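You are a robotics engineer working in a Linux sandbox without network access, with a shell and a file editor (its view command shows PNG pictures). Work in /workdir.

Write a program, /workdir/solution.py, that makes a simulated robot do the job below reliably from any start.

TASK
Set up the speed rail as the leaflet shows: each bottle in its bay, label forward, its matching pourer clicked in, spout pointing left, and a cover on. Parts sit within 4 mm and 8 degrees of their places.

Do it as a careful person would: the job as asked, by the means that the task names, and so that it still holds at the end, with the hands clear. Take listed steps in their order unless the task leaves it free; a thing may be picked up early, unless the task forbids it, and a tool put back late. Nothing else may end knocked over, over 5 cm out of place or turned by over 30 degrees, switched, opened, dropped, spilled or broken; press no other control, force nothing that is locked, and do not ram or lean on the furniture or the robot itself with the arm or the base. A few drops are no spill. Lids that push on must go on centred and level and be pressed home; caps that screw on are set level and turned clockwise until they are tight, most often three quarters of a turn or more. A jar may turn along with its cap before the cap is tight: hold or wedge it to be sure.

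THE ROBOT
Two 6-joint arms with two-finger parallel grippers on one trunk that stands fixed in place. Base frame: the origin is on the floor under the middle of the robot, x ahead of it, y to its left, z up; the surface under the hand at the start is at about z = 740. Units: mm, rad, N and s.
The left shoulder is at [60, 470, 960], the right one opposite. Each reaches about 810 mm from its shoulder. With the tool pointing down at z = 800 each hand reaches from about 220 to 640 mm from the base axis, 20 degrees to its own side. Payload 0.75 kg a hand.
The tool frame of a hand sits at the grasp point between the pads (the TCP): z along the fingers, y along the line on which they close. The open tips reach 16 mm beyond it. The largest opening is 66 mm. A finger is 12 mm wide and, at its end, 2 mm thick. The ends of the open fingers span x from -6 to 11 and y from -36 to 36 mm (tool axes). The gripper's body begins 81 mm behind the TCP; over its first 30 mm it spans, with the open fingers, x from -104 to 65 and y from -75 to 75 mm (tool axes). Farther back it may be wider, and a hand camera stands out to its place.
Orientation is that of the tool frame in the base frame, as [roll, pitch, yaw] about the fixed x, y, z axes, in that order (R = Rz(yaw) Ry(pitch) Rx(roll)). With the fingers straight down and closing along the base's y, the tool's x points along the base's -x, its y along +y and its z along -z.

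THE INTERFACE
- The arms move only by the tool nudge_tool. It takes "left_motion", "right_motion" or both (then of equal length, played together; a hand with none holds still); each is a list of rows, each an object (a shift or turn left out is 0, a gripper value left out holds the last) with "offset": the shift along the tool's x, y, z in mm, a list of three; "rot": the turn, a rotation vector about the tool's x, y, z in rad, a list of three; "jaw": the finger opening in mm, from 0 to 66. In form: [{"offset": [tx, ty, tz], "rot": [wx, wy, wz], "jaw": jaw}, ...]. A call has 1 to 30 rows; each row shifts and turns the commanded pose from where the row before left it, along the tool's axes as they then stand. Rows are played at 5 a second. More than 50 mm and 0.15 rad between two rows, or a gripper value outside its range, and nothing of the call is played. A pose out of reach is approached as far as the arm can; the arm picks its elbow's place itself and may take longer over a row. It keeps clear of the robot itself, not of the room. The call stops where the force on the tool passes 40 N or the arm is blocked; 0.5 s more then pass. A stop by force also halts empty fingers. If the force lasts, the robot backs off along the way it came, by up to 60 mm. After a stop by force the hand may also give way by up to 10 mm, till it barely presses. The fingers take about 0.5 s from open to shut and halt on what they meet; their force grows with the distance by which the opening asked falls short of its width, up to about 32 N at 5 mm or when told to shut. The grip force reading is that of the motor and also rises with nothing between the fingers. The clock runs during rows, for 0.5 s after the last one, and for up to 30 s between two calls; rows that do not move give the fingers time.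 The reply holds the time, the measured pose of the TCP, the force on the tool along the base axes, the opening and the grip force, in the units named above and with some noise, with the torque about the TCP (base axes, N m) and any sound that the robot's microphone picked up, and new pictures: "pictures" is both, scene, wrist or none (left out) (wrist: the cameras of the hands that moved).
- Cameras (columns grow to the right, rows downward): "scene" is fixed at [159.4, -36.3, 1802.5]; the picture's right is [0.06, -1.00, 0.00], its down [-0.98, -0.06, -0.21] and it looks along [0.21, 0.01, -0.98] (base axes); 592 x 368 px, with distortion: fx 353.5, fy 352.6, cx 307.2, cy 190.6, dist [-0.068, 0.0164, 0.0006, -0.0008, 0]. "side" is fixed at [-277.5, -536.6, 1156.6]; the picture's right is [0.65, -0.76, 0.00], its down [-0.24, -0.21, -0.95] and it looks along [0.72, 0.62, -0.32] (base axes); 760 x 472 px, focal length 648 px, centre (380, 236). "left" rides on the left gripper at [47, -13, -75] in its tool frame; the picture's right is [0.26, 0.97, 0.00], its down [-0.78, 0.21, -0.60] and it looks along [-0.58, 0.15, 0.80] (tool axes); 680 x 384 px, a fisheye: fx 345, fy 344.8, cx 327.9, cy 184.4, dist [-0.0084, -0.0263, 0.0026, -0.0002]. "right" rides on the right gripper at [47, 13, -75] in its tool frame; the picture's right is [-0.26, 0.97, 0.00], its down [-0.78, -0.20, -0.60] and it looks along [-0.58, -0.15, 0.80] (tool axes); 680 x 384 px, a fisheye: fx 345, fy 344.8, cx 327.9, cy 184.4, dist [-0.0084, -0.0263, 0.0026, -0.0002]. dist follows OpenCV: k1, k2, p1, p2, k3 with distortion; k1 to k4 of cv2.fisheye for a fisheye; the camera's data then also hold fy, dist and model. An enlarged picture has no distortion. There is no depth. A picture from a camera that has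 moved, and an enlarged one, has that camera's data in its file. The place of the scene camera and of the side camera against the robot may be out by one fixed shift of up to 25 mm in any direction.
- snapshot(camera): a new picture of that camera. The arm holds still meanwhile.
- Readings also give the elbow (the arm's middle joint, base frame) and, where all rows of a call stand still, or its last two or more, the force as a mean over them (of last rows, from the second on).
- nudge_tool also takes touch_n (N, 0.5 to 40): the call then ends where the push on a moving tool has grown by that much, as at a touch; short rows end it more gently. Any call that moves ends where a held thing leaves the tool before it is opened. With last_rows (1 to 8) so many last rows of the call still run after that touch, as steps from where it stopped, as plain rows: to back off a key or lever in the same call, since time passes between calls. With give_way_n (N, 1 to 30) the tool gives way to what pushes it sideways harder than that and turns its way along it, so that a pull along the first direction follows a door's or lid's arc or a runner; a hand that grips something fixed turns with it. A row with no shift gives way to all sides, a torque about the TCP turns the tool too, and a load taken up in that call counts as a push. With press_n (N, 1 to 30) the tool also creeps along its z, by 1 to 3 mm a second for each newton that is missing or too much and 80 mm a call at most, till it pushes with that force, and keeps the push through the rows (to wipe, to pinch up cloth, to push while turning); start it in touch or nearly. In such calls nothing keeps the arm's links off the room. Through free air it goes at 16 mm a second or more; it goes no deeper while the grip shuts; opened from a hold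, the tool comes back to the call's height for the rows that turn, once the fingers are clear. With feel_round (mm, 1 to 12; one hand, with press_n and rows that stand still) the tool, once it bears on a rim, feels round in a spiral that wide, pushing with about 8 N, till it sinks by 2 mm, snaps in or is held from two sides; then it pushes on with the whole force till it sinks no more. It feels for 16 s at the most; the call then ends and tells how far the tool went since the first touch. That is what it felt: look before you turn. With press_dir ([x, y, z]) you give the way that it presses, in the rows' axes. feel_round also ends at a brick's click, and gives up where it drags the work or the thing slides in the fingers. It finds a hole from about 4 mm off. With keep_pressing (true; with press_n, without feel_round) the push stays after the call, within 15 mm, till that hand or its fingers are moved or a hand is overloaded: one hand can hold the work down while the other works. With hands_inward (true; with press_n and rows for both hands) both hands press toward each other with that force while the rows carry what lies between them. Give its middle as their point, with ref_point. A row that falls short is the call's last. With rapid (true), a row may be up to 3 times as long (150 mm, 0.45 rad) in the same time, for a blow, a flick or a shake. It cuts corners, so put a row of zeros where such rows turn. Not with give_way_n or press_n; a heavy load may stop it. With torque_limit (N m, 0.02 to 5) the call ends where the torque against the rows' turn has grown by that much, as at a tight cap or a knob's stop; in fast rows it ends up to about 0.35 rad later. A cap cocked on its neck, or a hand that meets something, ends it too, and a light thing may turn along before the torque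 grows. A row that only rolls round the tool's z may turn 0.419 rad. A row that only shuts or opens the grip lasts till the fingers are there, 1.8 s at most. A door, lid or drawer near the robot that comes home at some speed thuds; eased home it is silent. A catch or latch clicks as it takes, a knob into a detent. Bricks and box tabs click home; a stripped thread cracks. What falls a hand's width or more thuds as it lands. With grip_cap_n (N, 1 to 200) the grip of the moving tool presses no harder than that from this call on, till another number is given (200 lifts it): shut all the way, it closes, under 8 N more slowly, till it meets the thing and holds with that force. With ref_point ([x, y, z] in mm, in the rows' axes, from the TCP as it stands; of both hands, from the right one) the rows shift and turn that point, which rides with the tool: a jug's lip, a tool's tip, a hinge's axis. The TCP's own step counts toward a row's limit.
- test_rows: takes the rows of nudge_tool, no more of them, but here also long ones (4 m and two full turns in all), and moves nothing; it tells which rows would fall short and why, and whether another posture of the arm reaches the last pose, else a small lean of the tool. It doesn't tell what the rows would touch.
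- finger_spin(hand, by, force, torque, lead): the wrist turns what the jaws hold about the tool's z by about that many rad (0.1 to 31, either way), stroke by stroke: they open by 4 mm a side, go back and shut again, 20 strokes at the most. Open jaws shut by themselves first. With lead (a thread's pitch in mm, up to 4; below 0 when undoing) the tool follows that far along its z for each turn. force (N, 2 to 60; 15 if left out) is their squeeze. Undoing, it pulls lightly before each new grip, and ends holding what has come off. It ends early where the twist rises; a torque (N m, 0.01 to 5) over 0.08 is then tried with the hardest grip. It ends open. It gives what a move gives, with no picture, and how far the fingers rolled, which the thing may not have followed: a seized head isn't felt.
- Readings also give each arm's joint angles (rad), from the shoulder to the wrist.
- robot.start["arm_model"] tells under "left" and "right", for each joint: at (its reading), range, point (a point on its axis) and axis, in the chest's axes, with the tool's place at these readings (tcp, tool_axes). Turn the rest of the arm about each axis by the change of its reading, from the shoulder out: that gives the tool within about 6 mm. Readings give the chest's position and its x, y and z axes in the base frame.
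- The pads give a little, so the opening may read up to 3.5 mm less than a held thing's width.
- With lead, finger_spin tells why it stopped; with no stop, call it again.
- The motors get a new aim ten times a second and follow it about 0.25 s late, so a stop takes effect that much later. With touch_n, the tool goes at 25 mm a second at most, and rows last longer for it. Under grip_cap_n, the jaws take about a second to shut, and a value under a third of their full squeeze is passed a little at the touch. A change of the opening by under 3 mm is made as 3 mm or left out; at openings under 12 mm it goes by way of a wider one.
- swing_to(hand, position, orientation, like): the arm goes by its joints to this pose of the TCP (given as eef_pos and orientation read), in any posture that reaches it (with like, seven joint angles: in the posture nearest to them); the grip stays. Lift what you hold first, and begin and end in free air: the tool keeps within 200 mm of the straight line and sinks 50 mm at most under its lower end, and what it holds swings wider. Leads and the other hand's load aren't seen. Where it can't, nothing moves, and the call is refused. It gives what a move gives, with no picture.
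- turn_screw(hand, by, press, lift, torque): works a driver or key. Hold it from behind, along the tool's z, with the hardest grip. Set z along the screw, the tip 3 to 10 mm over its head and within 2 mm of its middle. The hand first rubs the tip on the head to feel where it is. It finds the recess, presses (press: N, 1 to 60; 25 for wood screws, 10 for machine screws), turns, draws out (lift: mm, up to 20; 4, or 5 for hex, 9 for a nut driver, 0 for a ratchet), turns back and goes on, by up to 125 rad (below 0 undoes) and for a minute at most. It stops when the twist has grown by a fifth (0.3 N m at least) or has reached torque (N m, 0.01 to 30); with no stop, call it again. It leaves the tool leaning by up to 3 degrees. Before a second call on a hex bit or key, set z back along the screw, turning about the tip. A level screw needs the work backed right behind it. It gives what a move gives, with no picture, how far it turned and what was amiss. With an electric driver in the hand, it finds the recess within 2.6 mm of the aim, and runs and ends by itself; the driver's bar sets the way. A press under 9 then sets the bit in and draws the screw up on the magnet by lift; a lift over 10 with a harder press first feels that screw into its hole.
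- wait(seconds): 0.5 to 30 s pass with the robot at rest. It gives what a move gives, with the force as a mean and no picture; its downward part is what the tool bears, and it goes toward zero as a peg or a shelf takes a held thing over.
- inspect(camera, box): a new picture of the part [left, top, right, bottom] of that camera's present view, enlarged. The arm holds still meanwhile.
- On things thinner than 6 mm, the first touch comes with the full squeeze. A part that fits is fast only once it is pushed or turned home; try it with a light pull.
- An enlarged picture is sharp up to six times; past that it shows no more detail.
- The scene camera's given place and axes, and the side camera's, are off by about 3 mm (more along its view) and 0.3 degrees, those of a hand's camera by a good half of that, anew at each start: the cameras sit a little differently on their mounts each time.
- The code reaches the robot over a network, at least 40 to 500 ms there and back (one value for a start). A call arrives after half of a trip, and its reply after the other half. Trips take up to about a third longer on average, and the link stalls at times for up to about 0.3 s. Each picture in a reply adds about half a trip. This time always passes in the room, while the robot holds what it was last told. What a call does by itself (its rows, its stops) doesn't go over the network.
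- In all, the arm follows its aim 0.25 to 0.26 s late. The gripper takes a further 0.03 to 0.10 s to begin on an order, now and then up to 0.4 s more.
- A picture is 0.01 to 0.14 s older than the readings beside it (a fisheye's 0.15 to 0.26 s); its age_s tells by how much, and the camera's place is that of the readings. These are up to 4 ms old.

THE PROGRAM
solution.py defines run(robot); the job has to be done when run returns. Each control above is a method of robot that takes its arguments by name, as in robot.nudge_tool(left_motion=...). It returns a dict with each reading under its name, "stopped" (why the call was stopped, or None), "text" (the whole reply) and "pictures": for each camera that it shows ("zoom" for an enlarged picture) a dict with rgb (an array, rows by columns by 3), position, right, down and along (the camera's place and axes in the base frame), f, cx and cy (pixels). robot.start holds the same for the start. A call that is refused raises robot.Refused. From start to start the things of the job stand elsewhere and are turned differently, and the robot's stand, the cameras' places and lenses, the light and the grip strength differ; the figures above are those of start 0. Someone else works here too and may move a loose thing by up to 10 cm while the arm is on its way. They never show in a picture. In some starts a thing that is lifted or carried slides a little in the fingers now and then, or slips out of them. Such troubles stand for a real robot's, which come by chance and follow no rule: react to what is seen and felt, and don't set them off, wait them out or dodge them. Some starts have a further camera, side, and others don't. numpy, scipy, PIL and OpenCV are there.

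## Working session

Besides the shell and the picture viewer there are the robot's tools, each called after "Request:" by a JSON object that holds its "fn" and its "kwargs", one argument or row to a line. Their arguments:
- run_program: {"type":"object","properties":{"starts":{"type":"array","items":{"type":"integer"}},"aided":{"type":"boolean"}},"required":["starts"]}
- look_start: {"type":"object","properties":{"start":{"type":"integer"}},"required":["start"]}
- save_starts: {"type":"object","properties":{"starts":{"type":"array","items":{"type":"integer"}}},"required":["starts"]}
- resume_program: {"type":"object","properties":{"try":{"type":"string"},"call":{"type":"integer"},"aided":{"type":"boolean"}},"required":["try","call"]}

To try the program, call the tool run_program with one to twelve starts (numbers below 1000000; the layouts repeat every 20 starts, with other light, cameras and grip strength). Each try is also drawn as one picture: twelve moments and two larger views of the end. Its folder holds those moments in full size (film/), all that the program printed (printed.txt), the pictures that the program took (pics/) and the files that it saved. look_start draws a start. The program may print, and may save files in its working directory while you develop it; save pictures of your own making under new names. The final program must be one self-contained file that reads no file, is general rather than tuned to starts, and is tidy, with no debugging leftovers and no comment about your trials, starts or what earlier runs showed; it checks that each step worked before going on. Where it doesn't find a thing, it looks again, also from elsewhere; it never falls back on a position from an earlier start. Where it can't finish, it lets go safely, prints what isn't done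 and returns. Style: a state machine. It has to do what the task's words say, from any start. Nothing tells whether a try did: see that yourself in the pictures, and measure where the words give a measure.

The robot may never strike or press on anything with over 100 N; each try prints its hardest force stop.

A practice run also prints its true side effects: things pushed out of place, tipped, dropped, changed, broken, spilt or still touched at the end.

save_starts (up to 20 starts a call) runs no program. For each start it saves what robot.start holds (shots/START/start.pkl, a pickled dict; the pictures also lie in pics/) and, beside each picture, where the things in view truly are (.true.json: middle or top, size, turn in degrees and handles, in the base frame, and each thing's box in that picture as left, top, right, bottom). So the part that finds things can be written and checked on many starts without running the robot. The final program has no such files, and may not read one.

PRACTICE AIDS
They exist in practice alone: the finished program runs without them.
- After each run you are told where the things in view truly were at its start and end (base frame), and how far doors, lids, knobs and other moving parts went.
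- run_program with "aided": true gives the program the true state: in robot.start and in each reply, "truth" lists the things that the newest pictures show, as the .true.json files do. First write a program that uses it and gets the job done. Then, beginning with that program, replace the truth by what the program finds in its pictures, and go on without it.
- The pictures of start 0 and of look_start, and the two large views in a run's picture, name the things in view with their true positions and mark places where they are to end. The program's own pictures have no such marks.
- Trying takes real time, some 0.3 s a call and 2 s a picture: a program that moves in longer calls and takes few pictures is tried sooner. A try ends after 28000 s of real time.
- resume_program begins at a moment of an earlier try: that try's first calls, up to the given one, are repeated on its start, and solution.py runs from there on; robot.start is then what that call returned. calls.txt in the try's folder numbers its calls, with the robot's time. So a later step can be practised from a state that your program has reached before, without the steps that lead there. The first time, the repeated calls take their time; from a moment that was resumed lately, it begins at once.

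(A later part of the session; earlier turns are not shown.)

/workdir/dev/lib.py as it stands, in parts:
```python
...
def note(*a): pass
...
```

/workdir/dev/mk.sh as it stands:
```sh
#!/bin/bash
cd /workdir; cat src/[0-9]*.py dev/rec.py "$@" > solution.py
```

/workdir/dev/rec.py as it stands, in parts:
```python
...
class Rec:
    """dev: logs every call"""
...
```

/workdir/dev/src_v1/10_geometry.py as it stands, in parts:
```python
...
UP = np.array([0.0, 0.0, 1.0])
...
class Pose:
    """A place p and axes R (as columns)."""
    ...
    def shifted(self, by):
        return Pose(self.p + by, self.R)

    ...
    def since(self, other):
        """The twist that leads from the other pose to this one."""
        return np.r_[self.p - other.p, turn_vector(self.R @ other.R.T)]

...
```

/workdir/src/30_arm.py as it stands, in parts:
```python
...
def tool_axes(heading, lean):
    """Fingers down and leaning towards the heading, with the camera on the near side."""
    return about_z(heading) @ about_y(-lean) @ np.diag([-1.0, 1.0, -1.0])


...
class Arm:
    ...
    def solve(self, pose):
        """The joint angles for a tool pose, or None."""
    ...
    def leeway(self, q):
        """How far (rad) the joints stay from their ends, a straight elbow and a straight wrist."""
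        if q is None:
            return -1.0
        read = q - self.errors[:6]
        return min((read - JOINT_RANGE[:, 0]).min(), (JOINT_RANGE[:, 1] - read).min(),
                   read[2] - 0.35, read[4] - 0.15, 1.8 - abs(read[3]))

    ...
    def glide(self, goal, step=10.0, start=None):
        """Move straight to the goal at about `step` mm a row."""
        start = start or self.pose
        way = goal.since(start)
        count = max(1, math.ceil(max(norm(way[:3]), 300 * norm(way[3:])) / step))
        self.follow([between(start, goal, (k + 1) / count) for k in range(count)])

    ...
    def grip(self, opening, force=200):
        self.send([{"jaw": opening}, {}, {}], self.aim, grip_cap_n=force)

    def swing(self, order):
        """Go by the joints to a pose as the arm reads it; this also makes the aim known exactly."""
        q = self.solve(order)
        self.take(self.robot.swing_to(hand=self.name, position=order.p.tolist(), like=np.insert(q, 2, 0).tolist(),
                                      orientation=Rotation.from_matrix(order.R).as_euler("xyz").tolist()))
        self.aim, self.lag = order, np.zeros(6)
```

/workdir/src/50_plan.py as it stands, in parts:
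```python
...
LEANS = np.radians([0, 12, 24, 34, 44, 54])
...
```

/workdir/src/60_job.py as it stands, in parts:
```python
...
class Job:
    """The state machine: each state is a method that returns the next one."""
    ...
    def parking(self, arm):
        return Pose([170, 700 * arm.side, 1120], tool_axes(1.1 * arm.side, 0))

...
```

Request:
{"fn": "run_program", "kwargs": {
  "starts": [0,2,3],
  "aided": true
}}

```text
start 0: the program ran to its end; ended at 260 s after 165 calls; force stops 0; side effects: none; picture: runs/019_start0/film.png
truly, at the start (base frame, mm): gin batch bottle middle [605.0, -235.0, 820.0], turned -22.0 degrees; dust cover middle [318.0, 90.0, 771.0], turned 146.0 degrees; rum batch bottle middle [412.0, 362.0, 820.0], turned 23.0 degrees; dust cover middle [365.0, 7.0, 771.0], turned 121.0 degrees; lime batch bottle middle [356.0, -255.0, 820.0], turned -109.0 degrees; dust cover middle [250.0, -121.0, 771.0], turned 132.0 degrees; syrup batch bottle middle [514.0, 360.0, 820.0], turned -89.0 degrees; dust cover middle [228.0, -62.0, 771.0], turned -92.0 degrees; berry batch bottle middle [285.0, 402.0, 820.0], turned 71.0 degrees; dust cover middle [271.0, -252.0, 771.0], turned -16.0 degrees; blue pourer middle [220.0, 125.0, 789.0], turned -60.0 degrees; red pourer middle [221.0, 21.0, 789.0], turned -140.0 degrees; green pourer middle [219.0, 229.0, 789.0], turned -15.0 degrees; yellow pourer middle [220.0, 177.0, 789.0], turned -90.0 degrees; purple pourer middle [220.0, 73.0, 789.0], turned -110.0 degrees; pourer block middle [220.0, 125.0, 756.0], turned -90.0 degrees
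truly, at the end (base frame, mm): gin batch bottle middle [605.0, -235.0, 820.0], turned -22.0 degrees; dust cover middle [318.0, 90.0, 771.0], turned 146.0 degrees; rum batch bottle middle [458.0, 124.0, 824.0], turned -90.0 degrees; dust cover middle [365.0, 7.0, 771.0], turned 121.0 degrees; lime batch bottle middle [356.0, -255.0, 820.0], turned -109.0 degrees; dust cover middle [250.0, -121.0, 771.0], turned 132.0 degrees; syrup batch bottle middle [514.0, 360.0, 820.0], turned -89.0 degrees; dust cover middle [228.0, -62.0, 771.0], turned -92.0 degrees; berry batch bottle middle [285.0, 402.0, 820.0], turned 71.0 degrees; dust cover middle [271.0, -252.0, 771.0], turned -16.0 degrees; blue pourer middle [220.0, 125.0, 789.0], turned -60.0 degrees; red pourer middle [221.0, 21.0, 789.0], turned -140.0 degrees; green pourer middle [219.0, 229.0, 789.0], turned -15.0 degrees; yellow pourer middle [220.0, 177.0, 789.0], turned -90.0 degrees; purple pourer middle [220.0, 73.0, 789.0], turned -110.0 degrees; pourer block middle [220.0, 125.0, 756.0], turned -90.0 degrees

start 2: the program ran to its end; ended at 741 s after 609 calls; force stops 0; side effects: none; picture: runs/019_start2/film.png
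truly, at the start (base frame, mm): gin batch bottle middle [435.0, -251.0, 820.0], turned -26.0 degrees; dust cover middle [268.0, -136.0, 771.0], turned 113.0 degrees; rum batch bottle middle [581.0, 262.0, 820.0], turned 95.0 degrees; dust cover middle [403.0, -109.0, 771.0], turned -84.0 degrees; lime batch bottle middle [406.0, -344.0, 820.0], turned 59.0 degrees; dust cover middle [350.0, -103.0, 771.0], turned 94.0 degrees; syrup batch bottle middle [534.0, 371.0, 820.0], turned -142.0 degrees; dust cover middle [415.0, -173.0, 771.0], turned 108.0 degrees; berry batch bottle middle [356.0, 335.0, 820.0], turned -41.0 degrees; dust cover middle [352.0, -208.0, 771.0], turned 137.0 degrees; blue pourer middle [286.0, 127.0, 789.0], turned -55.0 degrees; red pourer middle [295.0, 24.0, 789.0], turned -135.0 degrees; green pourer middle [276.0, 231.0, 789.0], turned -10.0 degrees; yellow pourer middle [281.0, 179.0, 789.0], turned -85.0 degrees; purple pourer middle [290.0, 76.0, 789.0], turned -105.0 degrees; pourer block middle [286.0, 127.0, 756.0], turned -85.0 degrees
truly, at the end (base frame, mm): gin batch bottle middle [511.0, 162.0, 824.0], turned -91.0 degrees; dust cover middle [268.0, -136.0, 771.0], turned 113.0 degrees; rum batch bottle middle [509.0, 77.0, 824.0], turned -92.0 degrees; dust cover middle [508.0, 76.0, 938.0], turned -89.0 degrees; lime batch bottle middle [406.0, -344.0, 820.0], turned 59.0 degrees; dust cover middle [350.0, -103.0, 771.0], turned 94.0 degrees; syrup batch bottle middle [534.0, 371.0, 820.0], turned -142.0 degrees; dust cover middle [415.0, -173.0, 771.0], turned 108.0 degrees; berry batch bottle middle [356.0, 335.0, 820.0], turned -41.0 degrees; dust cover middle [511.0, 163.0, 938.0], turned 138.0 degrees; blue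 pourer middle [511.0, 162.0, 921.0], turned -92.0 degrees; red pourer middle [509.0, 77.0, 921.0], turned -96.0 degrees; green pourer middle [276.0, 231.0, 789.0], turned -10.0 degrees; yellow pourer middle [281.0, 179.0, 789.0], turned -85.0 degrees; purple pourer middle [290.0, 76.0, 789.0], turned -105.0 degrees; ice strainer middle [300.0, 600.0, 765.0], turned 90.0 degrees

start 3: the program ran to its end; ended at 666 s after 384 calls; force stops 0; side effects: rail pourer berry is still touched; picture: runs/019_start3/film.png
truly, at the start (base frame, mm): gin batch bottle middle [587.0, -181.0, 820.0], turned 8.0 degrees; dust cover middle [327.0, 191.0, 771.0], turned 56.0 degrees; rum batch bottle middle [372.0, 402.0, 820.0], turned 91.0 degrees; dust cover middle [366.0, -89.0, 771.0], turned -130.0 degrees; lime batch bottle middle [442.0, -144.0, 820.0], turned 62.0 degrees; dust cover middle [365.0, -177.0, 771.0], turned 65.0 degrees; syrup batch bottle middle [484.0, 424.0, 820.0], turned -34.0 degrees; dust cover middle [228.0, -120.0, 771.0], turned 100.0 degrees; berry batch bottle middle [357.0, 500.0, 820.0], turned -55.0 degrees; dust cover middle [237.0, -195.0, 771.0], turned 67.0 degrees; blue pourer middle [236.0, 238.0, 789.0], turned -61.0 degrees; red pourer middle [234.0, 134.0, 789.0], turned -141.0 degrees; green pourer middle [238.0, 342.0, 789.0], turned -16.0 degrees; yellow pourer middle [237.0, 290.0, 789.0], turned -91.0 degrees; purple pourer middle [235.0, 186.0, 789.0], turned -111.0 degrees; pourer block middle [236.0, 238.0, 756.0], turned -91.0 degrees
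truly, at the end (base frame, mm): gin batch bottle middle [587.0, -181.0, 820.0], turned 8.0 degrees; dust cover middle [461.0, 142.0, 938.0], turned 54.0 degrees; rum batch bottle middle [372.0, 402.0, 820.0], turned 91.0 degrees; dust cover middle [366.0, -89.0, 771.0], turned -130.0 degrees; lime batch bottle middle [461.0, 142.0, 824.0], turned -87.0 degrees; dust cover middle [365.0, -177.0, 771.0], turned 65.0 degrees; syrup batch bottle middle [484.0, 424.0, 820.0], turned -34.0 degrees; dust cover middle [228.0, -120.0, 771.0], turned 100.0 degrees; berry batch bottle middle [461.0, -28.0, 824.0], turned -89.0 degrees; dust cover middle [237.0, -195.0, 771.0], turned 67.0 degrees; blue pourer middle [237.0, 237.0, 789.0], turned -61.0 degrees; red pourer middle [235.0, 133.0, 789.0], turned -141.0 degrees; green pourer middle [461.0, 142.0, 921.0], turned -85.0 degrees; yellow pourer middle [238.0, 289.0, 789.0], turned -91.0 degrees; purple pourer middle [238.0, 184.0, 789.0], turned -101.0 degrees; pourer block middle [237.0, 237.0, 756.0], turned -91.0 degrees
```

```bash
cd /workdir; sed -n 2,400p runs/019_start2/out.txt | cut -c1-170 | head -150
```

```text
[101] -- survey 6.2 wall 105.65
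[101] MOVE rum bottle left [ 0. 12.  0.] [584.46 258.53 739.93] [388.31 147.52 740.  ] False
[101] -- choose 1.97 wall 107.67
[105]   see bottle 2 foot0.72 body0.67 shoulder0.27 level0.69 drink0.33 neck0.49 label0.72 seam0.88
[105] sight 1.96 rum bottle: [ 3.67 -2.64  0.08] -0±2
[105] MOVE rum bottle left [ 0. 12.  0.] [584.67 259.36 740.08] [388.31 147.52 740.  ] False
[105] -- choose 1.94 wall 115.36
[107]   see bottle 45 foot0.75 body0.35 shoulder0.45 level0.70 drink0.49 neck0.52
[107] sight 44.59 rum bottle: [ 3.86 -2.68  0.18] -0±2
[108]    creep [-0.86 -1.05  2.13]
[109]    creep [-0.64 -0.06  1.47]
[110]    creep [ 0.15  0.43 -0.38]
[111]    creep [-0.25  0.26 -0.1 ]
[112]    creep [-0.49  0.08 -0.2 ]
[112] at hold [-0.49  0.08 -0.2 ]
[113] grip 26.5 33.2 [-0.53  0.26 -2.14] rum bottle: [ 3.86 -3.68  0.18] -0±2
[114] lifted 26.5 [ 1.95  0.35 61.42]
[117]   see in hand foot0.39 body0.57 shoulder0.27 level0.70 drink0.58 neck0.56
[117] in hand [-0.69 -0.62  0.54] [-0.    0.06  0.  ] [ 4.56 -2.64 -0.25] -0.0 tilt 1
[118]    creep [0.95 0.26 0.41]
[119]    creep [-0.36 -1.09  0.32]
[120]    creep [ 0.03  0.71 -0.5 ]
[120] entry [ 0.03  0.71 -0.5 ]
[121] peek [ 3.41 -3.23  0.5 ] -0.3 tilt 0
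[122]   down 34.4 [ 1.24  0.08 -0.12] [ 0.42 -0.12  0.1 ] [-0.1  0.5  0.2] 
[123]   down 25.8 [-0.1  -0.25  0.28] [0.04 0.05 0.07] [-0.6 -0.6 -0.3] 
[124]   down 17.2 [-0.35 -0.91  0.65] [-0.04  0.14 -0.18] [ 0.6 -0.7  0.4] 
[125]   down 8.6 [0.38 0.44 0.61] [ 0.37  0.03 -0.05] [ 0.4  0.  -0.2] 
[126]   down 0.0 [0.32 0.27 0.22] [ 0.46  0.02 -0.1 ] [-0.1  0.3  0.1] 
[127]   press 3 [0.97 0.76 0.25] [0.08 0.   0.  ] [ 2.8 -2.3  3.8] 
[128]   press 6 [0.62 0.65 0.17] [-0.04  0.11  0.32] [ 3.1 -2.5  4.9] 
[129] peek [ 3.64 -2.95  0.18] -0.9 tilt 0
[131] released [-0.53 -0.14 -0.16]
[132]    creep [-1.   -0.44  1.76]
[133]    creep [ 0.18 -0.25  1.22]
[134]    creep [-0.34 -0.49 -0.28]
[135]    creep [-0.25 -0.01  0.02]
[138]   see bottle 2 foot0.68 body0.78 shoulder0.24 level0.81 drink0.53 neck0.54 label0.86 seam0.89
[138] sight 1.57 rum bottle: [ 3.45 -2.19  0.08] -0±2
[138] CHECK rum bottle [-124.45   76.97   -3.92] -174.18 ([385.0, 151.0, 740.0], 6.0, 0)
[150] -- survey 1.66 wall 153.41
[150] MOVE rum bottle left [-170.     24.    174.18] [388.45 148.81 740.08] [512.9   71.84 744.  ] True
[150] -- choose 1.9 wall 155.31
[153]   see bottle 95 body0.60 shoulder0.39 level0.73 drink0.47 neck0.42
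[153] sight 94.87 rum bottle: [ 3.38 -2.22  0.21] -0±2
[154]    creep [-0.3   0.6  -4.67]
[155]    creep [ 0.03 -0.14  3.13]
[156]    creep [-0.22 -0.03  1.36]
[157]    creep [ 0.35 -0.17  1.6 ]
[158]    creep [-0.06  0.43 -0.74]
[158] at hold [-0.06  0.43 -0.74]
[159] grip 26.5 33.2 [-0.72 -0.01 -0.75] rum bottle: [ 3.38 -3.22  0.21] -0±2
[160] lifted 26.5 [-2.22 -3.16 62.47]
[164]   see in hand foot0.09 body0.60 shoulder0.29 level0.67 drink0.40 neck0.47 label0.66 seam0.91
[164] in hand [0.33 0.54 0.94] [ 0.33  0.38 -0.04] [ 2.61 -3.91  0.07] -0.6 tilt 1
[165]    settle [ 0.03  0.94 -3.61]
[166]    settle [ 0.41 -0.98  1.97]
[167]    creep [-1.13 -0.49 -0.04]
[168]    creep [-0.84 -1.12  2.31]
[169]    creep [-0.39  0.83 -0.18]
[170]    settle [ 1.87 -0.78 -0.3 ]
[171]    settle [-0.57  1.43 -3.81]
[172]    settle [-0.05 -0.16  2.01]
[172] entry [-0.05 -0.16  2.01]
[173] peek [ 2.   -4.01  0.01] -0.2 tilt 0
[174]   down 34.4 [-0.7  -0.5   1.46] [-0.34  0.08  0.08] [ 0.4 -1.3 -0.4] 
[175]   down 25.8 [0.82 0.23 1.9 ] [ 0.15 -0.1   0.12] [ 0.2 -0.5 -0.1] 
[176]   down 17.2 [0.54 0.26 1.37] [ 0.23 -0.02  0.1 ] [ 0.6 -1.   0.4] 
[177]   down 8.6 [0.22 0.4  0.64] [0.27 0.21 0.18] [-7.2  7.1 -3.6] 
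[178]   down 0.0 [-0.01  0.18  0.68] [-0.14 -0.04  0.26] [ 1.9 -0.9 -0.3] 
[179]   press 3 [0.54 0.05 0.75] [0.   0.26 0.4 ] [-8.9 10.8  0.5] 
[180]   press 6 [0.15 0.8  0.09] [-0.25  0.66  0.4 ] [ 8.7 -9.2  2.5] 
[181] peek [ 0.27 -4.05  0.12] 0.1 tilt 0
[183] released [-0.28 -0.28  0.25]
[184]    creep [-2.34  1.44 -2.04]
[185]    creep [-0.4  -0.81 -0.21]
[186]    creep [-0.22 -2.22  3.76]
[189]   see bottle 2 body0.80 shoulder0.27 level0.75 drink0.41 neck0.38 label0.84 seam0.89
[189] sight 2.03 rum bottle: [ 2.84 -3.34  0.06] -1±2
[189] CHECK rum bottle [-0.06  0.83  0.06] -0.66 ([510.0, 76.0, 744.0], -180.0, 0)
[201] -- survey 1.65 wall 204.91
[201] MOVE rum pourer left [-90.    12.    44.65] [296.69  19.86 772.09] [512.84  72.66 904.  ] True
[201] -- choose 0.83 wall 205.75
[204]   see pourer 2 flange0.84 collar0.68 spout0.68 tip0.80
[204] sight 2.0 rum pourer: [ 2.24 -3.53 -0.05] 0±1
[205]    creep [-0.13 -0.21  1.12]
[206]    creep [-0.88  1.75 -0.45]
[207]    creep [ 1.1  -1.54  2.26]
[208]    creep [ 0.29 -0.69  0.93]
[208] at hold [ 0.29 -0.69  0.93]
[209] grip 24.1 32.9 [ 0.75 -2.32  0.6 ] rum pourer: [ 1.24 -1.53 -0.05] 0±1
[210] lifted 24.1 [-0.72 -0.9  42.9 ]
[213]   see bottle 2 body0.73 shoulder0.24 level0.76 drink0.44 neck0.40 label0.85 seam0.89
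[213] sight 1.53 rum bottle: [ 2.4  -2.91  0.02] -0±2
[216]   see in hand flange0.94 collar0.60 spout0.65 tip0.85
[216] in hand [ 1.24 -1.17  1.76] [-0.54  0.    3.74] [ 1.28 -2.64  0.44] -0.3 tilt 1
[217]    settle [-1.76  0.19 -2.22]
[218]    settle [ 0.83  0.83 -1.67]
[219]    creep [ 0.7   1.28 -1.63]
[220]    creep [0.65 1.32 0.65]
[221]    creep [-0.2   0.7   0.02]
[221] entry [-0.2   0.7   0.02]
[222] peek [ 2.19 -3.26  1.71] 3.7 tilt 0
[223]   down 22.4 [ 0.07 -0.6   4.32] [-0.37 -0.26 -0.01] [ 8.  -6.6  3.1] 
[224]   down 16.8 [ 0.38 -0.42  5.89] [-0.11 -0.43  0.03] [ 3.7 -3.1  3.7] 
[225]   down 11.2 [-0.37 -0.72  2.27] [-0.07 -0.18 -0.06] [ 5.  -4.5  3.5] 
[226]   down 5.6 [-1.01 -0.44 -2.62] [ 0.04 -0.02 -0.09] [ 7.1 -7.3  2.9] 
[227]   down 0.0 [-0.15 -1.15  2.7 ] [-0.31 -0.37 -0.05] [ 9.2 -8.5 10.1] 
[228]   press 4 [-0.39 -0.68  2.7 ] [-0.1  -0.05  0.  ] [-5.4  4.2  6.5] 
[229]   press 8 [-0.47 -0.61  2.67] [-0.18 -0.13 -0.34] [ 8.5 -7.  16. ] 
[230]   press 12 [-0.57 -0.6   2.59] [-0.26 -0.19 -0.32] [ 4.  -4.3 18.9] 
[231]   press 16 [-0.55  0.24  1.84] [0.12 0.   0.09] [-5.4  4.8 16.1] heard: snap
[232]   press 20 [-0.41  0.26  1.76] [ 0.08 -0.06  0.12] [ 12.3 -11.4  29.5] 
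[233]   press 24 [-1.28  1.15  1.63] [0.22 0.07 0.1 ] [-4.6  3.5 26.6] 
[234]   press 28 [-1.3   1.27  1.6 ] [0.34 0.17 0.13] [-10.6   9.9  24.5] 
[235] peek [ 3.03 -3.51  1.31] 3.8 tilt 1
[237] released [ 1.07  0.32 -0.04]
[238]    creep [-0.11  0.14  1.74]
[239]    creep [ 0.62 -0.93 -1.04]
[240]    creep [-1.12 -0.08 -0.46]
[243]   see pourer 2 flange0.88 collar0.78 spout0.63 tip0.69
[243] sight 2.0 rum pourer: [ 2.73 -3.36  0.46] -0±2
[243] CHECK rum pourer [-0.67  0.55  0.76] -5.05 ([509.0, 77.0, 904.3], 85.0, 0)
[255] -- survey 1.63 wall 254.15
[255] MOVE rum cover right [-20.  12.   0.] [ 403.36 -113.03  740.02] [287.17 -61.94 740.  ] False
[255] -- choose 0.67 wall 254.82
[257]   see cover 180 band0.78 wall0.61 top0.54
[257] sight 180.0 rum cover: [ 3.62 -1.51 -4.14] 0±180
[258]    creep [-0.43  0.39  0.19]
[259]    creep [1.48 0.35 1.78]
[260]    creep [-0.26 -0.38  0.13]
[261]    creep [-2.05 -0.28 -0.49]
[262]    settle [2.99 0.95 1.71]
[263]    settle [ 0.5  -0.7  -0.87]
[263] at hold [ 0.5  -0.7  -0.87]
[264] grip 31.0 12.7 [-0.89 -0.72 -2.39] rum cover: [ 3.62 -1.51 -4.14] 0±180
[265] lifted 31.0 [-1.51 -0.22 70.23]
[268]   see in hand band0.78 back0.39 wall0.30 top0.31
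[268] in hand [-0.03 -0.65  2.89] [ 0.37 -2.33  0.03] [ 3.74 -1.9  -4.1 ] 84.1 tilt 0
[269]    settle [ 1.17  1.05 -0.43]
[270]    creep [ 0.87  0.34 -1.07]
[271]    creep [ 0.03  0.5  -1.42]
[272]    settle [ 0.34  0.21 -1.38]
[272] entry [ 0.34  0.21 -1.38]
[273] peek [ 1.43 -2.7  -1.38] 83.3 tilt 2
[274]   down 47.2 [1.12 1.1  1.42] [0.11 0.01 0.22] [-1.1  0.3  2.4] 
[275]   down 35.4 [0.61 0.68 1.5 ] [ 0.21 -0.02  0.21] [0.8 1.4 4.3] 
[276]   down 23.6 [0.79 0.48 1.05] [0.13 0.01 0.19] [0.1 1.  3. ] 
[277]   down 11.8 [ 0.69  0.82 -0.27] [0.05 0.05 0.18] [0.1 0.  2.3] 
[278]   down 0.0 [0.71 1.03 0.12] [0.07 0.07 0.25] [-0.1  0.9  4.1] 
```

```bash
cd /workdir; awk -F'[][]' '$2>278' runs/019_start2/out.txt | grep -v "creep\|settle\|-- " | cut -c1-160 | grep -A40 "MOVE.*\(cover\|pourer\).*True" | grep -v "^--" | head -120
```

```text
[301] MOVE rum cover left [-50.    24.    -0.26] [285.51 -60.53 741.58] [511.73  73.64 907.2 ] True
[304]   see cover 180 band0.94 wall0.69 top0.46
[304] sight 180.0 rum cover: [ 2.03 -4.25 -0.1 ] 0±5
[309] at hold [-0.06 -0.3  -0.08]
[310] grip 31.0 11.9 [ 0.72 -1.77  1.28] rum cover: [ 2.03 -3.25 -1.1 ] 0±5
[311] lifted 31.0 [-0.89 -0.85 69.57]
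[314]   see pourer 2 flange0.92 collar0.61 spout0.80 tip0.91
[314] sight 2.0 rum pourer: [ 2.71 -3.15  0.36] -1±2
[317]   see in hand band0.72 back0.46 wall0.53 top0.40
[317] in hand [ 0.48 -0.36  1.29] [-1.29 -0.31  0.  ] [ 2.97 -3.54 -1.56] 83.8 tilt 0
[323] entry [0.92 1.29 3.17]
[324] peek [ 2.78 -4.01 -0.65] 83.7 tilt 1
[325]   down 47.2 [ 0.93  0.73 -1.17] [0.21 0.12 0.25] [ 6.  -5.2  2.1] 
[326]   down 35.4 [ 1.01 -0.47  2.95] [-0.05  0.05  0.09] [11.4 -9.7  2.3] 
[327]   down 23.6 [0.82 0.21 0.58] [-0.01  0.07  0.22] [12.  -9.4  1.1] 
[328]   down 11.8 [0.89 0.07 1.18] [-0.18 -0.2   0.32] [ 9.4 -7.7  1.1] 
[329]   down 0.0 [ 0.28 -0.4   0.31] [ 0.13 -0.14 -0.07] [ 0.7 -0.3  3.8] 
[330]   press 4 [ 0.43  0.28 -0.82] [ 0.12 -0.14  0.04] [ 9.7 -6.4 10.8] 
[331]   press 8 [-0.15  0.87 -1.02] [ 0.34 -0.08  0.12] [ 6.8 -5.3 10.9] 
[332]   press 12 [-1.71  2.59 -4.72] [1.23 0.65 0.34] [-5.1  4.2  7.5] 
[333] peek [ 2.52 -2.7  -4.43] 87.0 tilt 1
[335] released [ 0.63 -0.74  3.03]
[341]   see cover 180 band0.80 wall0.65 top0.47
[341] sight 180.0 rum cover: [ 3.44 -3.3   0.35] 0±5
[341] CHECK rum cover [-0.27 -1.15  0.15] 0.18 ([508.0, 76.0, 907.0], -89.0, 0)
[353] MOVE gin bottle right [90. 12.  0.] [ 435.75 -256.3   739.96] [287.17 -61.94 740.  ] False
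[357]   see bottle 2 foot0.78 body0.51 shoulder0.17 level0.81 drink0.33 neck0.39 label0.85 seam0.99
[357] sight 1.58 gin bottle: [ 1.1  -1.99  0.05] -0±2
[357] MOVE gin bottle right [90. 12.  0.] [ 436.1  -252.99  740.05] [287.17 -61.94 740.  ] False
[359]   see bottle 59 foot0.66 body0.44 shoulder0.25 level0.71 drink0.61 neck0.54
[359] sight 58.65 gin bottle: [ 1.9  -2.53  0.04] -0±2
[366] at hold [-1.11  0.1  -0.19]
[367] grip 26.5 32.4 [-1.32  0.5   0.29] gin bottle: [ 1.9  -2.53  0.04] -0±2
[368] lifted 26.5 [ 0.85  1.75 63.37]
[371]   see in hand foot0.80 body0.46 shoulder0.34 level0.76 drink0.55 neck0.43 label0.80
[371] in hand [ 0.55 -0.54  1.24] [-0.24  0.05  0.01] [ 0.77 -1.59 -1.16] -0.1 tilt 0
[376] entry [ 0.31  0.36 -1.15]
[377] peek [ 0.83 -1.35 -1.15] -0.5 tilt 1
[378]   down 34.4 [-0.05  0.18 -1.13] [-0.17  0.35 -0.19] [0.9 0.6 0.5] 
[379]   down 25.8 [-1.42  0.6  -1.18] [-0.01  0.06 -0.13] [1.1 0.5 0.2] 
[380]   down 17.2 [-1.83  0.29 -1.61] [-0.    0.16  0.01] [-0.4  0.5  1.3] 
[456] MOVE gin pourer left [-120.      0.    -35.67] [287.45 124.35 772.1 ] [514.99 158.58 904.  ] True
[459]   see pourer 2 flange0.80 collar0.60 spout0.55 tip0.77
[459] sight 2.0 gin pourer: [ 2.18 -2.68 -0.6 ] 0±2
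[465] at hold [ 0.45 -0.35  0.14]
[466] grip 24.1 33.0 [0.56 0.72 0.57] gin pourer: [ 2.18 -3.68 -0.6 ] 0±2
[467] lifted 24.1 [ 0.03 -1.06 45.58]
[470]   see bottle 2 body0.78 shoulder0.30 level0.84 drink0.36 label0.81 seam0.99
[470] sight 1.52 gin bottle: [ 3.21 -3.67 -0.03] -0±2
[473]   see in hand flange0.75 collar0.78 spout0.71 tip0.86
[473] in hand [0.95 0.5  1.68] [-0.38 -0.11  0.61] [ 2.53 -3.29 -0.4 ] 0.3 tilt 0
[480] entry [-1.43  0.87 -2.18]
[481] peek [ 2.54 -2.62  1.5 ] 1.0 tilt 1
[482]   down 22.4 [ 0.25  0.65 -2.33] [0.29 0.28 0.34] [ 15.8 -12.5   2.4] 
[483]   down 16.8 [ 0.27  0.79 -2.18] [0.23 0.23 0.38] [ 16.7 -10.8   1.5] 
[484]   down 11.2 [-0.2   0.74 -0.34] [0.12 0.21 0.31] [11.1 -8.5  0.4] 
[485]   down 5.6 [0.23 0.68 2.09] [ 0.05  0.05 -0.04] [12.8 -8.3  1.1] 
[486]   down 0.0 [0.23 0.66 2.3 ] [-0.06 -0.12 -0.09] [ 13.1 -10.3   4.5] 
[487]   press 4 [0.3  0.47 2.32] [-0.22 -0.31  0.22] [0.2 0.2 6.7] 
[488]   press 8 [0.5  0.38 2.17] [-0.1  -0.04  0.31] [-7.7  5.7 10.3] 
[489]   press 12 [0.46 0.4  2.05] [-0.07 -0.04  0.09] [ 1.4  0.3 18.4] 
[490]   press 16 [0.18 0.75 0.94] [-0.15 -0.15  0.11] [ 8.6 -4.5 25.6] heard: snap
[491]   press 20 [0.36 0.68 0.88] [0.02 0.16 0.19] [-11.    8.3  20.7] 
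[492]   press 24 [0.19 0.81 0.77] [-0.04  0.1   0.2 ] [-1.4  0.7 27.2] 
[493]   press 28 [0.17 0.82 0.77] [-0.04  0.1   0.2 ] [ 3.4 -1.3 33.4] 
[494] peek [ 3.34 -2.86  0.46] 0.9 tilt 0
[496] released [-0.13  0.75 -2.42]
[503]   see pourer 2 flange0.87 collar0.75 spout0.72 tip0.87
[503] sight 2.0 gin pourer: [ 2.73 -2.93  0.03] -1±2
[503] CHECK gin pourer [-1.48  0.75  0.33] -2.0 ([511.0, 162.0, 904.3], 89.0, 0)
[515] MOVE gin cover right [-10.  12.   0.] [ 351.87 -213.1   740.03] [287.17 -61.94 740.  ] False
[517]   see cover 180 band0.80 wall0.56 top0.43
[517] sight 180.0 gin cover: [ 2.77 -2.28 -1.18] 0±180
[522] at hold [ 0.83  0.16 -0.34]
[523] grip 31.0 12.4 [ 1.86 -0.03 -1.15] gin cover: [ 1.77 -2.28 -1.18] 0±180
[524] lifted 31.0 [-0.68 -0.47 68.95]
[527]   see in hand band0.67 back0.31 wall0.08 top0.52
[527] in hand [-0.01 -0.23  0.44] [ 0.52 -0.95  0.02] [ 2.95 -2.18 -1.07] -137.0 tilt 0
[532] entry [-0.88 -1.24 -1.22]
[533] peek [ 2.11 -2.4  -1.2 ] -137.2 tilt 1
[534]   down 47.2 [ 0.58 -1.71  0.4 ] [-0.11 -0.3  -0.15] [0.3 1.2 4. ] 
[535]   down 35.4 [ 0.01 -1.15 -0.53] [-0.11  0.12  0.12] [0.3 0.8 3.5] 
[561] MOVE gin cover left [-50.    12.     0.12] [288.89 -62.5  740.3 ] [513.73 159.07 907.2 ] True
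[564]   see cover 180 band0.80 wall0.73 top0.52
[564] sight 180.0 gin cover: [ 2.94 -5.02 -3.3 ] 0±5
[568] at hold [-0.11  0.75  0.43]
[569] grip 30.8 12.7 [ 1.24 -0.2  -0.02] gin cover: [ 1.94 -5.02 -3.3 ] 0±5
[570] lifted 30.8 [-0.72 -0.77 70.71]
[573]   see pourer 2 flange0.92 collar0.77 spout0.73 tip0.88
[573] sight 2.0 gin pourer: [ 2.72 -2.85  0.08] -1±2
[576]   see in hand band0.72 back0.56 wall0.85 top0.47
[576] in hand [0.29 0.15 3.28] [-2.63  0.24 -0.04] [ 4.11 -4.67 -3.81] -138.2 tilt 1
[580] entry [-0.48 -0.36 -0.98]
[581] peek [ 4.17 -2.89 -0.74] -138.4 tilt 3
[582]   down 47.2 [-0.63  0.31 -1.96] [ 0.14 -0.1   0.06] [ 14.8 -10.4   2.3] 
[583]   down 35.4 [-1.01  1.45 -1.91] [-0.01  0.23  0.1 ] [10.9 -7.4  2.8] 
[584]   down 23.6 [-0.06  1.33 -0.7 ] [-0.1  -0.14 -0.18] [ 1.3 -0.5  3.9] 
[585]   down 11.8 [-1.03  1.34 -1.93] [-0.02 -0.13 -0.29] [ 3.4 -2.7  4. ] 
[586]   down 0.0 [-0.78  1.06  0.4 ] [-0.28 -0.38  0.15] [ 1.7 -1.5  4.9] 
[587]   press 4 [-0.57  0.65 -0.56] [-0.08 -0.13  0.12] [-7.9  6.   1.5] 
[588]   press 8 [-0.79  0.8  -0.93] [0.01 0.05 0.1 ] [-2.2  0.9  7.1] 
[589]   press 12 [-1.18  1.2  -2.73] [ 0.2   0.21 -0.42] [ 2.8 -3.3 12.1] 
[590] peek [ 3.44 -3.52 -2.51] -138.7 tilt 1
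[592] released [ 0.23 -0.14 -0.06]
[598]   see cover 180 band0.90 wall0.66 top0.33
[598] sight 180.0 gin cover: [ 3.51 -3.66  0.49] 0±5
[598] CHECK gin cover [0.79 0.19 0.29] -0.43 ([511.0, 163.0, 907.0], 138.0, 0)
```

```bash
cd /workdir; tail -42 runs/019_start0/out.txt | cut -c1-200 | grep -v "^left_\|^right_"; echo ======; grep -v "creep\|settle\|-- " runs/019_start3/out.txt | grep -A200 "MOVE lime pourer" | grep "press\|CHECK\|MOVE\|in hand \[\|sight\|Block\|Troub\|grip\|lifted" | cut -c1-170
```

```text
[147] CHECK rum bottle [-2.07 -2.47  0.12] -0.48 ([458.0, 124.0, 744.0], -180.0, 0)
[158] -- survey 1.58 wall 181.56
[158] MOVE rum pourer left [-90.     0.    50.36] [223.69  22.72 772.1 ] [460.26 125.47 904.  ] True
[158] -- choose 0.82 wall 182.39
[161]   see pourer 2 flange0.90 collar0.49 spout0.60 tip0.75
[161] sight 2.0 rum pourer: [ 3.   -0.01 -0.15] 2±2
[162]    creep [ 0.75 -0.49  0.56]
[163]    creep [-0.14  0.35 -0.14]
[164]    creep [-0.86  0.97  0.26]
[165] Traceback (most recent call last):
  File "solution.py", line 1629, in run
    st=st()
  File "solution.py", line 1456, in pick
    arm.creep(backed(hold), hold)
    ~~~~~~~~~^^^^^^^^^^^^^^^^^^^^
  File "solution.py", line 831, in creep
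    self.glide(stage, 8, last)
    ~~~~~~~~~~^^^^^^^^^^^^^^^^
  File "solution.py", line 813, in glide
    self.follow([between(start, goal, (k + 1) / count) for k in range(count)])
    ~~~~~~~~~~~^^^^^^^^^^^^^^^^^^^^^^^^^^^^^^^^^^^^^^^^^^^^^^^^^^^^^^^^^^^^^^^
  File "solution.py", line 806, in follow
    self.send(rows[first:first + 30], aims[first:first + 30][-1])
    ~~~~~~~~~^^^^^^^^^^^^^^^^^^^^^^^^^^^^^^^^^^^^^^^^^^^^^^^^^^^^
  File "solution.py", line 798, in send
    raise Blocked(reply["stopped"] or "the arm fell short")
<run_path>.Blocked: the arm fell short

[165] time_s: 259.6
left hand out of reach, approached as far as the arm can: row 2 (row 2: the arm would meet the robot's body; short by 9.0 mm and 0.0 rad)
======
[211] MOVE lime pourer left [-110.      0.    -72.13] [242.4  335.83 772.05] [465.47 131.24 904.  ] True
[214] sight 2.0 lime pourer: [ 5.66 -5.72  0.81] -2±2
[219] grip 24.2 23.5 [ 0.23 -0.06 -1.21] lime pourer: [ 4.66 -5.72  0.81] -2±2
[220] lifted 24.2 [-0.25 -0.83 43.36]
[223] sight 1.51 lime bottle: [ 3.07 -9.32  0.25] -0±2
[226] in hand [-0.06  0.19 -0.46] [-1.11 -1.02 -1.43] [ 2.05 -8.82  1.89] -2.4 tilt 0
[240]   press 4 [ 0.04 -0.76  3.08] [-0.18 -0.37 -0.01] [ 0.6 -0.1  9.8] 
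[241]   press 8 [-0.62 -0.51  2.67] [-0.06 -0.26 -0.17] [-6.4  4.3 13.4] 
[242]   press 12 [-0.48 -0.53  2.02] [-0.28 -0.47 -0.13] [ 3.7 -2.6 21.5] heard: snap
[243]   press 16 [-1.   -0.13  1.9 ] [-0.17 -0.2  -0.16] [-8.5  6.2 17.4] 
[244]   press 20 [-0.87 -0.04  1.96] [-0.25  0.08 -0.13] [-8.6  6.1 20.9] 
[245]   press 24 [-0.75  0.05  1.68] [-0.27  0.1  -0.12] [ 1.4 -2.3 30.1] 
[246]   press 28 [-0.67  0.06  1.68] [-0.27  0.1  -0.12] [-0.4  0.4 32.4] 
[256] sight 2.0 lime pourer: [ 1.77 -8.74  1.34] 3±2
[256] CHECK lime pourer [-2.3  -0.42  1.64] 8.51 ([461.0, 140.0, 904.3], 95.0, 0)
[268] MOVE lime cover left [-110.     12.     -0.44] [329.85 184.54 739.96] [462.77 131.26 907.2 ] True
[271] sight 180.0 lime cover: [ 2.97 -7.87 -3.05] 0±180
[277] grip 30.1 13.3 [-0.24 -0.5   0.34] lime cover: [ 2.97 -7.87 -3.05] 0±180
[278] lifted 30.1 [ 0.55 -0.15 67.93]
[281] sight 2.0 lime pourer: [ 1.47 -8.93  1.21] 2±2
[284] in hand [ 0.75 -1.    1.65] [-1.36 -0.58  0.01] [ 0.02 -9.55 -2.72] -55.4 tilt 0
[297]   press 4 [ 1.05 -0.36 -0.79] [ 0.28 -0.52 -0.13] [ 0.8 -2.1  6.2] 
[298]   press 8 [ 0.05  0.99 -1.29] [ 1.03 -0.34 -0.46] [-5.3  3.2  7.3] 
[299]   press 12 [ 0.15  1.29 -1.57] [ 1.33 -0.57 -0.61] [ 0.3 -1.6 10.5] 
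[308] sight 180.0 lime cover: [ 1.04 -9.28  0.62] 0±5
[308] CHECK lime cover [-0.43  1.65  0.42] -0.6 ([461.0, 142.0, 907.0], 54.0, 0)
[320] MOVE berry bottle left [-10.    24.   -39.38] [363.1  493.06 739.96] [461.06 -38.35 744.  ] True
[323] sight 2.2 berry bottle: [ 7.82 -5.58  0.16] -2±2
[323] MOVE berry bottle left [-20.    24.   -33.76] [364.82 494.42 740.16] [461.06 -38.35 744.  ] True
[325] sight 101.2 berry bottle: [ 7.71 -6.04  0.34] -2±2
[333] grip 26.4 23.8 [-0.21  0.5   0.85] berry bottle: [ 7.71 -7.04  0.34] -2±2
[334] lifted 26.4 [ 2.03  1.26 64.19]
[338] in hand [0.14 0.7  1.48] [-0.32 -0.21  0.  ] [  0.76 -11.37  -0.42] -1.6 tilt 1
[352]   press 3 [ 0.46 -0.25 -0.03] [-0.08 -0.12 -0.07] [-9.5 11.   0.7] 
[353]   press 6 [-0.   -0.56 -0.22] [-0.1  -0.12 -0.07] [-1.6  3.   4.6] 
[363] sight 1.92 berry bottle: [  0.55 -10.02   0.11] -1±2
[363] CHECK berry bottle [0.49 0.33 0.11] 0.37 ([461.0, -28.0, 744.0], -179.0, 0)
[375] MOVE berry pourer left [-90.    24.    19.44] [238.07 179.68 772.06] [461.55 -38.02 904.  ] True
[378] sight 2.0 berry pourer: [ 3.62 -6.44 -0.2 ] 2±2
[384] grip 32.2 24.4 [ 1.42 -1.05 -0.93] berry pourer: [ 0.62 -4.44 -0.2 ] -8±2
    raise Trouble(f"the {part} is not in the grip")
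<run_path>.Trouble: the berry pourer is not in the grip
left_gripper_width: 32.2
right_gripper_width: 65.6
```

```bash
cd /workdir; grep -l test_rows dev/*.py; cat > dev/e16.py <<'EOF'
def run(robot):
    robot=Rec(robot); job=Job(robot); out=[]
    try:
        for arm in job.arms:
            arm.glide(Pose([330, 330 * arm.side, 1120], tool_axes(0, 0)), 40)
            arm.swing(job.parking(arm))
        arm=job.arms[0]; rng=np.random.default_rng(0)
        for jaw in (35,52):
          for y in (100,330):
            arm.glide(Pose([330,y,1000],tool_axes(-1,0)),40); arm.swing(Pose([330,y,1000],tool_axes(-1,0))); arm.grip(jaw)
            for k in range(45):
                while True:
                    h=rng.uniform(-math.pi,math.pi); l=rng.choice(LEANS[:5]); z=rng.choice([776,786,786,800,890 if y>300 else 786]); yy=y+rng.uniform(-80,80)
                    P=[Pose([x,yy,z],tool_axes(h,l)) for x in range(330,175,-6)]
                    if all(arm.leeway(arm.solve(p))>.1 for p in P[:20]): break
                rows=[]; aim=arm.aim
                for p in [P[0].shifted(150*UP)]+P:
                    s=p.since(aim); rows.append(dict(offset=(s[:3]@aim.R).tolist(),rot=(s[3:]@aim.R).tolist())); aim=p
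                try: r=robot.test_rows(left_motion=rows)
                except robot.Refused as e: note(e); continue
                out.append((jaw,h,l,yy,z,r['text']))
                if k<2: note({a:b for a,b in r.items() if a!='pictures'})
    except Exception: note(traceback.format_exc()); note(robot.last['text'][:600])
    finally: pickle.dump(out,open('rows.pkl','wb'))
EOF
dev/mk.sh dev/e16.py
```

```text
dev/e7.py
```

Request:
{"fn": "run_program", "kwargs": {
  "starts": [0],
  "aided": true
}}

```text
start 0: the program ran to its end; ended at 76 s after 196 calls; force stops 0; side effects: none; picture: runs/020_start0/film.png
truly, at the start (base frame, mm): gin batch bottle middle [605.0, -235.0, 820.0], turned -22.0 degrees; dust cover middle [318.0, 90.0, 771.0], turned 146.0 degrees; rum batch bottle middle [412.0, 362.0, 820.0], turned 23.0 degrees; dust cover middle [365.0, 7.0, 771.0], turned 121.0 degrees; lime batch bottle middle [356.0, -255.0, 820.0], turned -109.0 degrees; dust cover middle [250.0, -121.0, 771.0], turned 132.0 degrees; syrup batch bottle middle [514.0, 360.0, 820.0], turned -89.0 degrees; dust cover middle [228.0, -62.0, 771.0], turned -92.0 degrees; berry batch bottle middle [285.0, 402.0, 820.0], turned 71.0 degrees; dust cover middle [271.0, -252.0, 771.0], turned -16.0 degrees; blue pourer middle [220.0, 125.0, 789.0], turned -60.0 degrees; red pourer middle [221.0, 21.0, 789.0], turned -140.0 degrees; green pourer middle [219.0, 229.0, 789.0], turned -15.0 degrees; yellow pourer middle [220.0, 177.0, 789.0], turned -90.0 degrees; purple pourer middle [220.0, 73.0, 789.0], turned -110.0 degrees; pourer block middle [220.0, 125.0, 756.0], turned -90.0 degrees
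truly, at the end (base frame, mm): gin batch bottle middle [605.0, -235.0, 820.0], turned -22.0 degrees; dust cover middle [318.0, 90.0, 771.0], turned 146.0 degrees; rum batch bottle middle [412.0, 362.0, 820.0], turned 23.0 degrees; dust cover middle [365.0, 7.0, 771.0], turned 121.0 degrees; lime batch bottle middle [356.0, -255.0, 820.0], turned -109.0 degrees; dust cover middle [250.0, -121.0, 771.0], turned 132.0 degrees; syrup batch bottle middle [514.0, 360.0, 820.0], turned -89.0 degrees; dust cover middle [228.0, -62.0, 771.0], turned -92.0 degrees; berry batch bottle middle [285.0, 402.0, 820.0], turned 71.0 degrees; dust cover middle [271.0, -252.0, 771.0], turned -16.0 degrees; blue pourer middle [220.0, 125.0, 789.0], turned -60.0 degrees; red pourer middle [221.0, 21.0, 789.0], turned -140.0 degrees; green pourer middle [219.0, 229.0, 789.0], turned -15.0 degrees; yellow pourer middle [220.0, 177.0, 789.0], turned -90.0 degrees; purple pourer middle [220.0, 73.0, 789.0], turned -110.0 degrees; silver collar middle [345.0, 480.0, 750.0], turned 90.0 degrees
```

```bash
cd /workdir; head -3 runs/020_start0/out.txt | cut -c1-1200
```

```text
[8] {'stopped': None, 'text': "left hand would fall short: row 18, 19, 20, 21, 22, 23, 24, 25, 26, 27 (row 18: the arm would meet the robot's body; short by 8.0 mm and 0.0 rad; no clear posture reaches the last pose from here)", 'left hand would fall short': "row 18, 19, 20, 21, 22, 23, 24, 25, 26, 27 (row 18: the arm would meet the robot's body; short by 8.0 mm and 0.0 rad; no clear posture reaches the last pose from here)", 'truth': [{'name': 'gin batch bottle', 'centre': [605.0, -235.0, 820.0], 'size': [56.0, 56.0, 160.0], 'yaw': -22.0, 'tilt': 0, 'foot_top_z': [740.0, 900.0]}, {'name': 'dust cover', 'centre': [318.0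, 90.0, 771.0], 'size': [33.0, 33.0, 62.0], 'yaw': 146.0, 'tilt': 0, 'foot_top_z': [740.0, 802.0]}, {'name': 'rum batch bottle', 'centre': [412.0, 362.0, 820.0], 'size': [56.0, 56.0, 160.0], 'yaw': 23.0, 'tilt': 0, 'foot_top_z': [740.0, 900.0]}, {'name': 'dust cover', 'centre': [365.0, 7.0, 771.0], 'size': [33.0, 33.0, 62.0], 'yaw': 121.0, 'tilt': 0, 'foot_top_z': [740.0, 802.0]}, {'name': 'lime batch bottle', 'centre': [356.0, -255.0, 820.0], 'size': [56.0, 56.0, 160.0], 'yaw': -109.0, 'tilt': 0, 'foot_top_z': [740.0, 900.0]}, {'name': 'dust cover', 'centre': [250.0
[9] {'stopped': None, 'text': "left hand would fall short: row 23, 24, 25, 26, 27 (row 23: the arm would meet the robot's body; short by 5.0 mm and 0.0 rad; no clear posture reaches the last pose from here)", 'left hand would fall short': "row 23, 24, 25, 26, 27 (row 23: the arm would meet the robot's body; short by 5.0 mm and 0.0 rad; no clear posture reaches the last pose from here)", 'truth': [{'name': 'gin batch bottle', 'centre': [605.0, -235.0, 820.0], 'size': [56.0, 56.0, 160.0], 'yaw': -22.0, 'tilt': 0, 'foot_top_z': [740.0, 900.0]}, {'name': 'dust cover', 'centre': [318.0, 90.0, 771.0], 'size': [33.0, 33.0, 62.0], 'yaw': 146.0, 'tilt': 0, 'foot_top_z': [740.0, 802.0]}, {'name': 'rum batch bottle', 'centre': [412.0, 362.0, 820.0], 'size': [56.0, 56.0, 160.0], 'yaw': 23.0, 'tilt': 0, 'foot_top_z': [740.0, 900.0]}, {'name': 'dust cover', 'centre': [365.0, 7.0, 771.0], 'size': [33.0, 33.0, 62.0], 'yaw': 121.0, 'tilt': 0, 'foot_top_z': [740.0, 802.0]}, {'name': 'lime batch bottle', 'centre': [356.0, -255.0, 820.0], 'size': [56.0, 56.0, 160.0], 'yaw': -109.0, 'tilt': 0, 'foot_top_z': [740.0, 900.0]}, {'name': 'dust cover', 'centre': [250.0, -121.0, 771.0], 'size': [33.0, 33.0, 6
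[56] {'stopped': None, 'text': "left hand would fall short: row 15, 16, 17, 18, 19, 20, 21, 22, 23, 24, 25, 26, 27 (row 15: the arm would meet the robot's body; short by 4.0 mm and 0.0 rad; no clear posture reaches the last pose from here)", 'left hand would fall short': "row 15, 16, 17, 18, 19, 20, 21, 22, 23, 24, 25, 26, 27 (row 15: the arm would meet the robot's body; short by 4.0 mm and 0.0 rad; no clear posture reaches the last pose from here)", 'truth': [{'name': 'gin batch bottle', 'centre': [605.0, -235.0, 820.0], 'size': [56.0, 56.0, 160.0], 'yaw': -22.0, 'tilt': 0, 'foot_top_z': [740.0, 900.0]}, {'name': 'dust cover', 'centre': [318.0, 90.0, 771.0], 'size': [33.0, 33.0, 62.0], 'yaw': 146.0, 'tilt': 0, 'foot_top_z': [740.0, 802.0]}, {'name': 'rum batch bottle', 'centre': [412.0, 362.0, 820.0], 'size': [56.0, 56.0, 160.0], 'yaw': 23.0, 'tilt': 0, 'foot_top_z': [740.0, 900.0]}, {'name': 'dust cover', 'centre': [365.0, 7.0, 771.0], 'size': [33.0, 33.0, 62.0], 'yaw': 121.0, 'tilt': 0, 'foot_top_z': [740.0, 802.0]}, {'name': 'lime batch bottle', 'centre': [356.0, -255.0, 820.0], 'size': [56.0, 56.0, 160.0], 'yaw': -109.0, 'tilt': 0, 'foot_top_z': [740.0, 900.0]}, {'name': 'dust
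```

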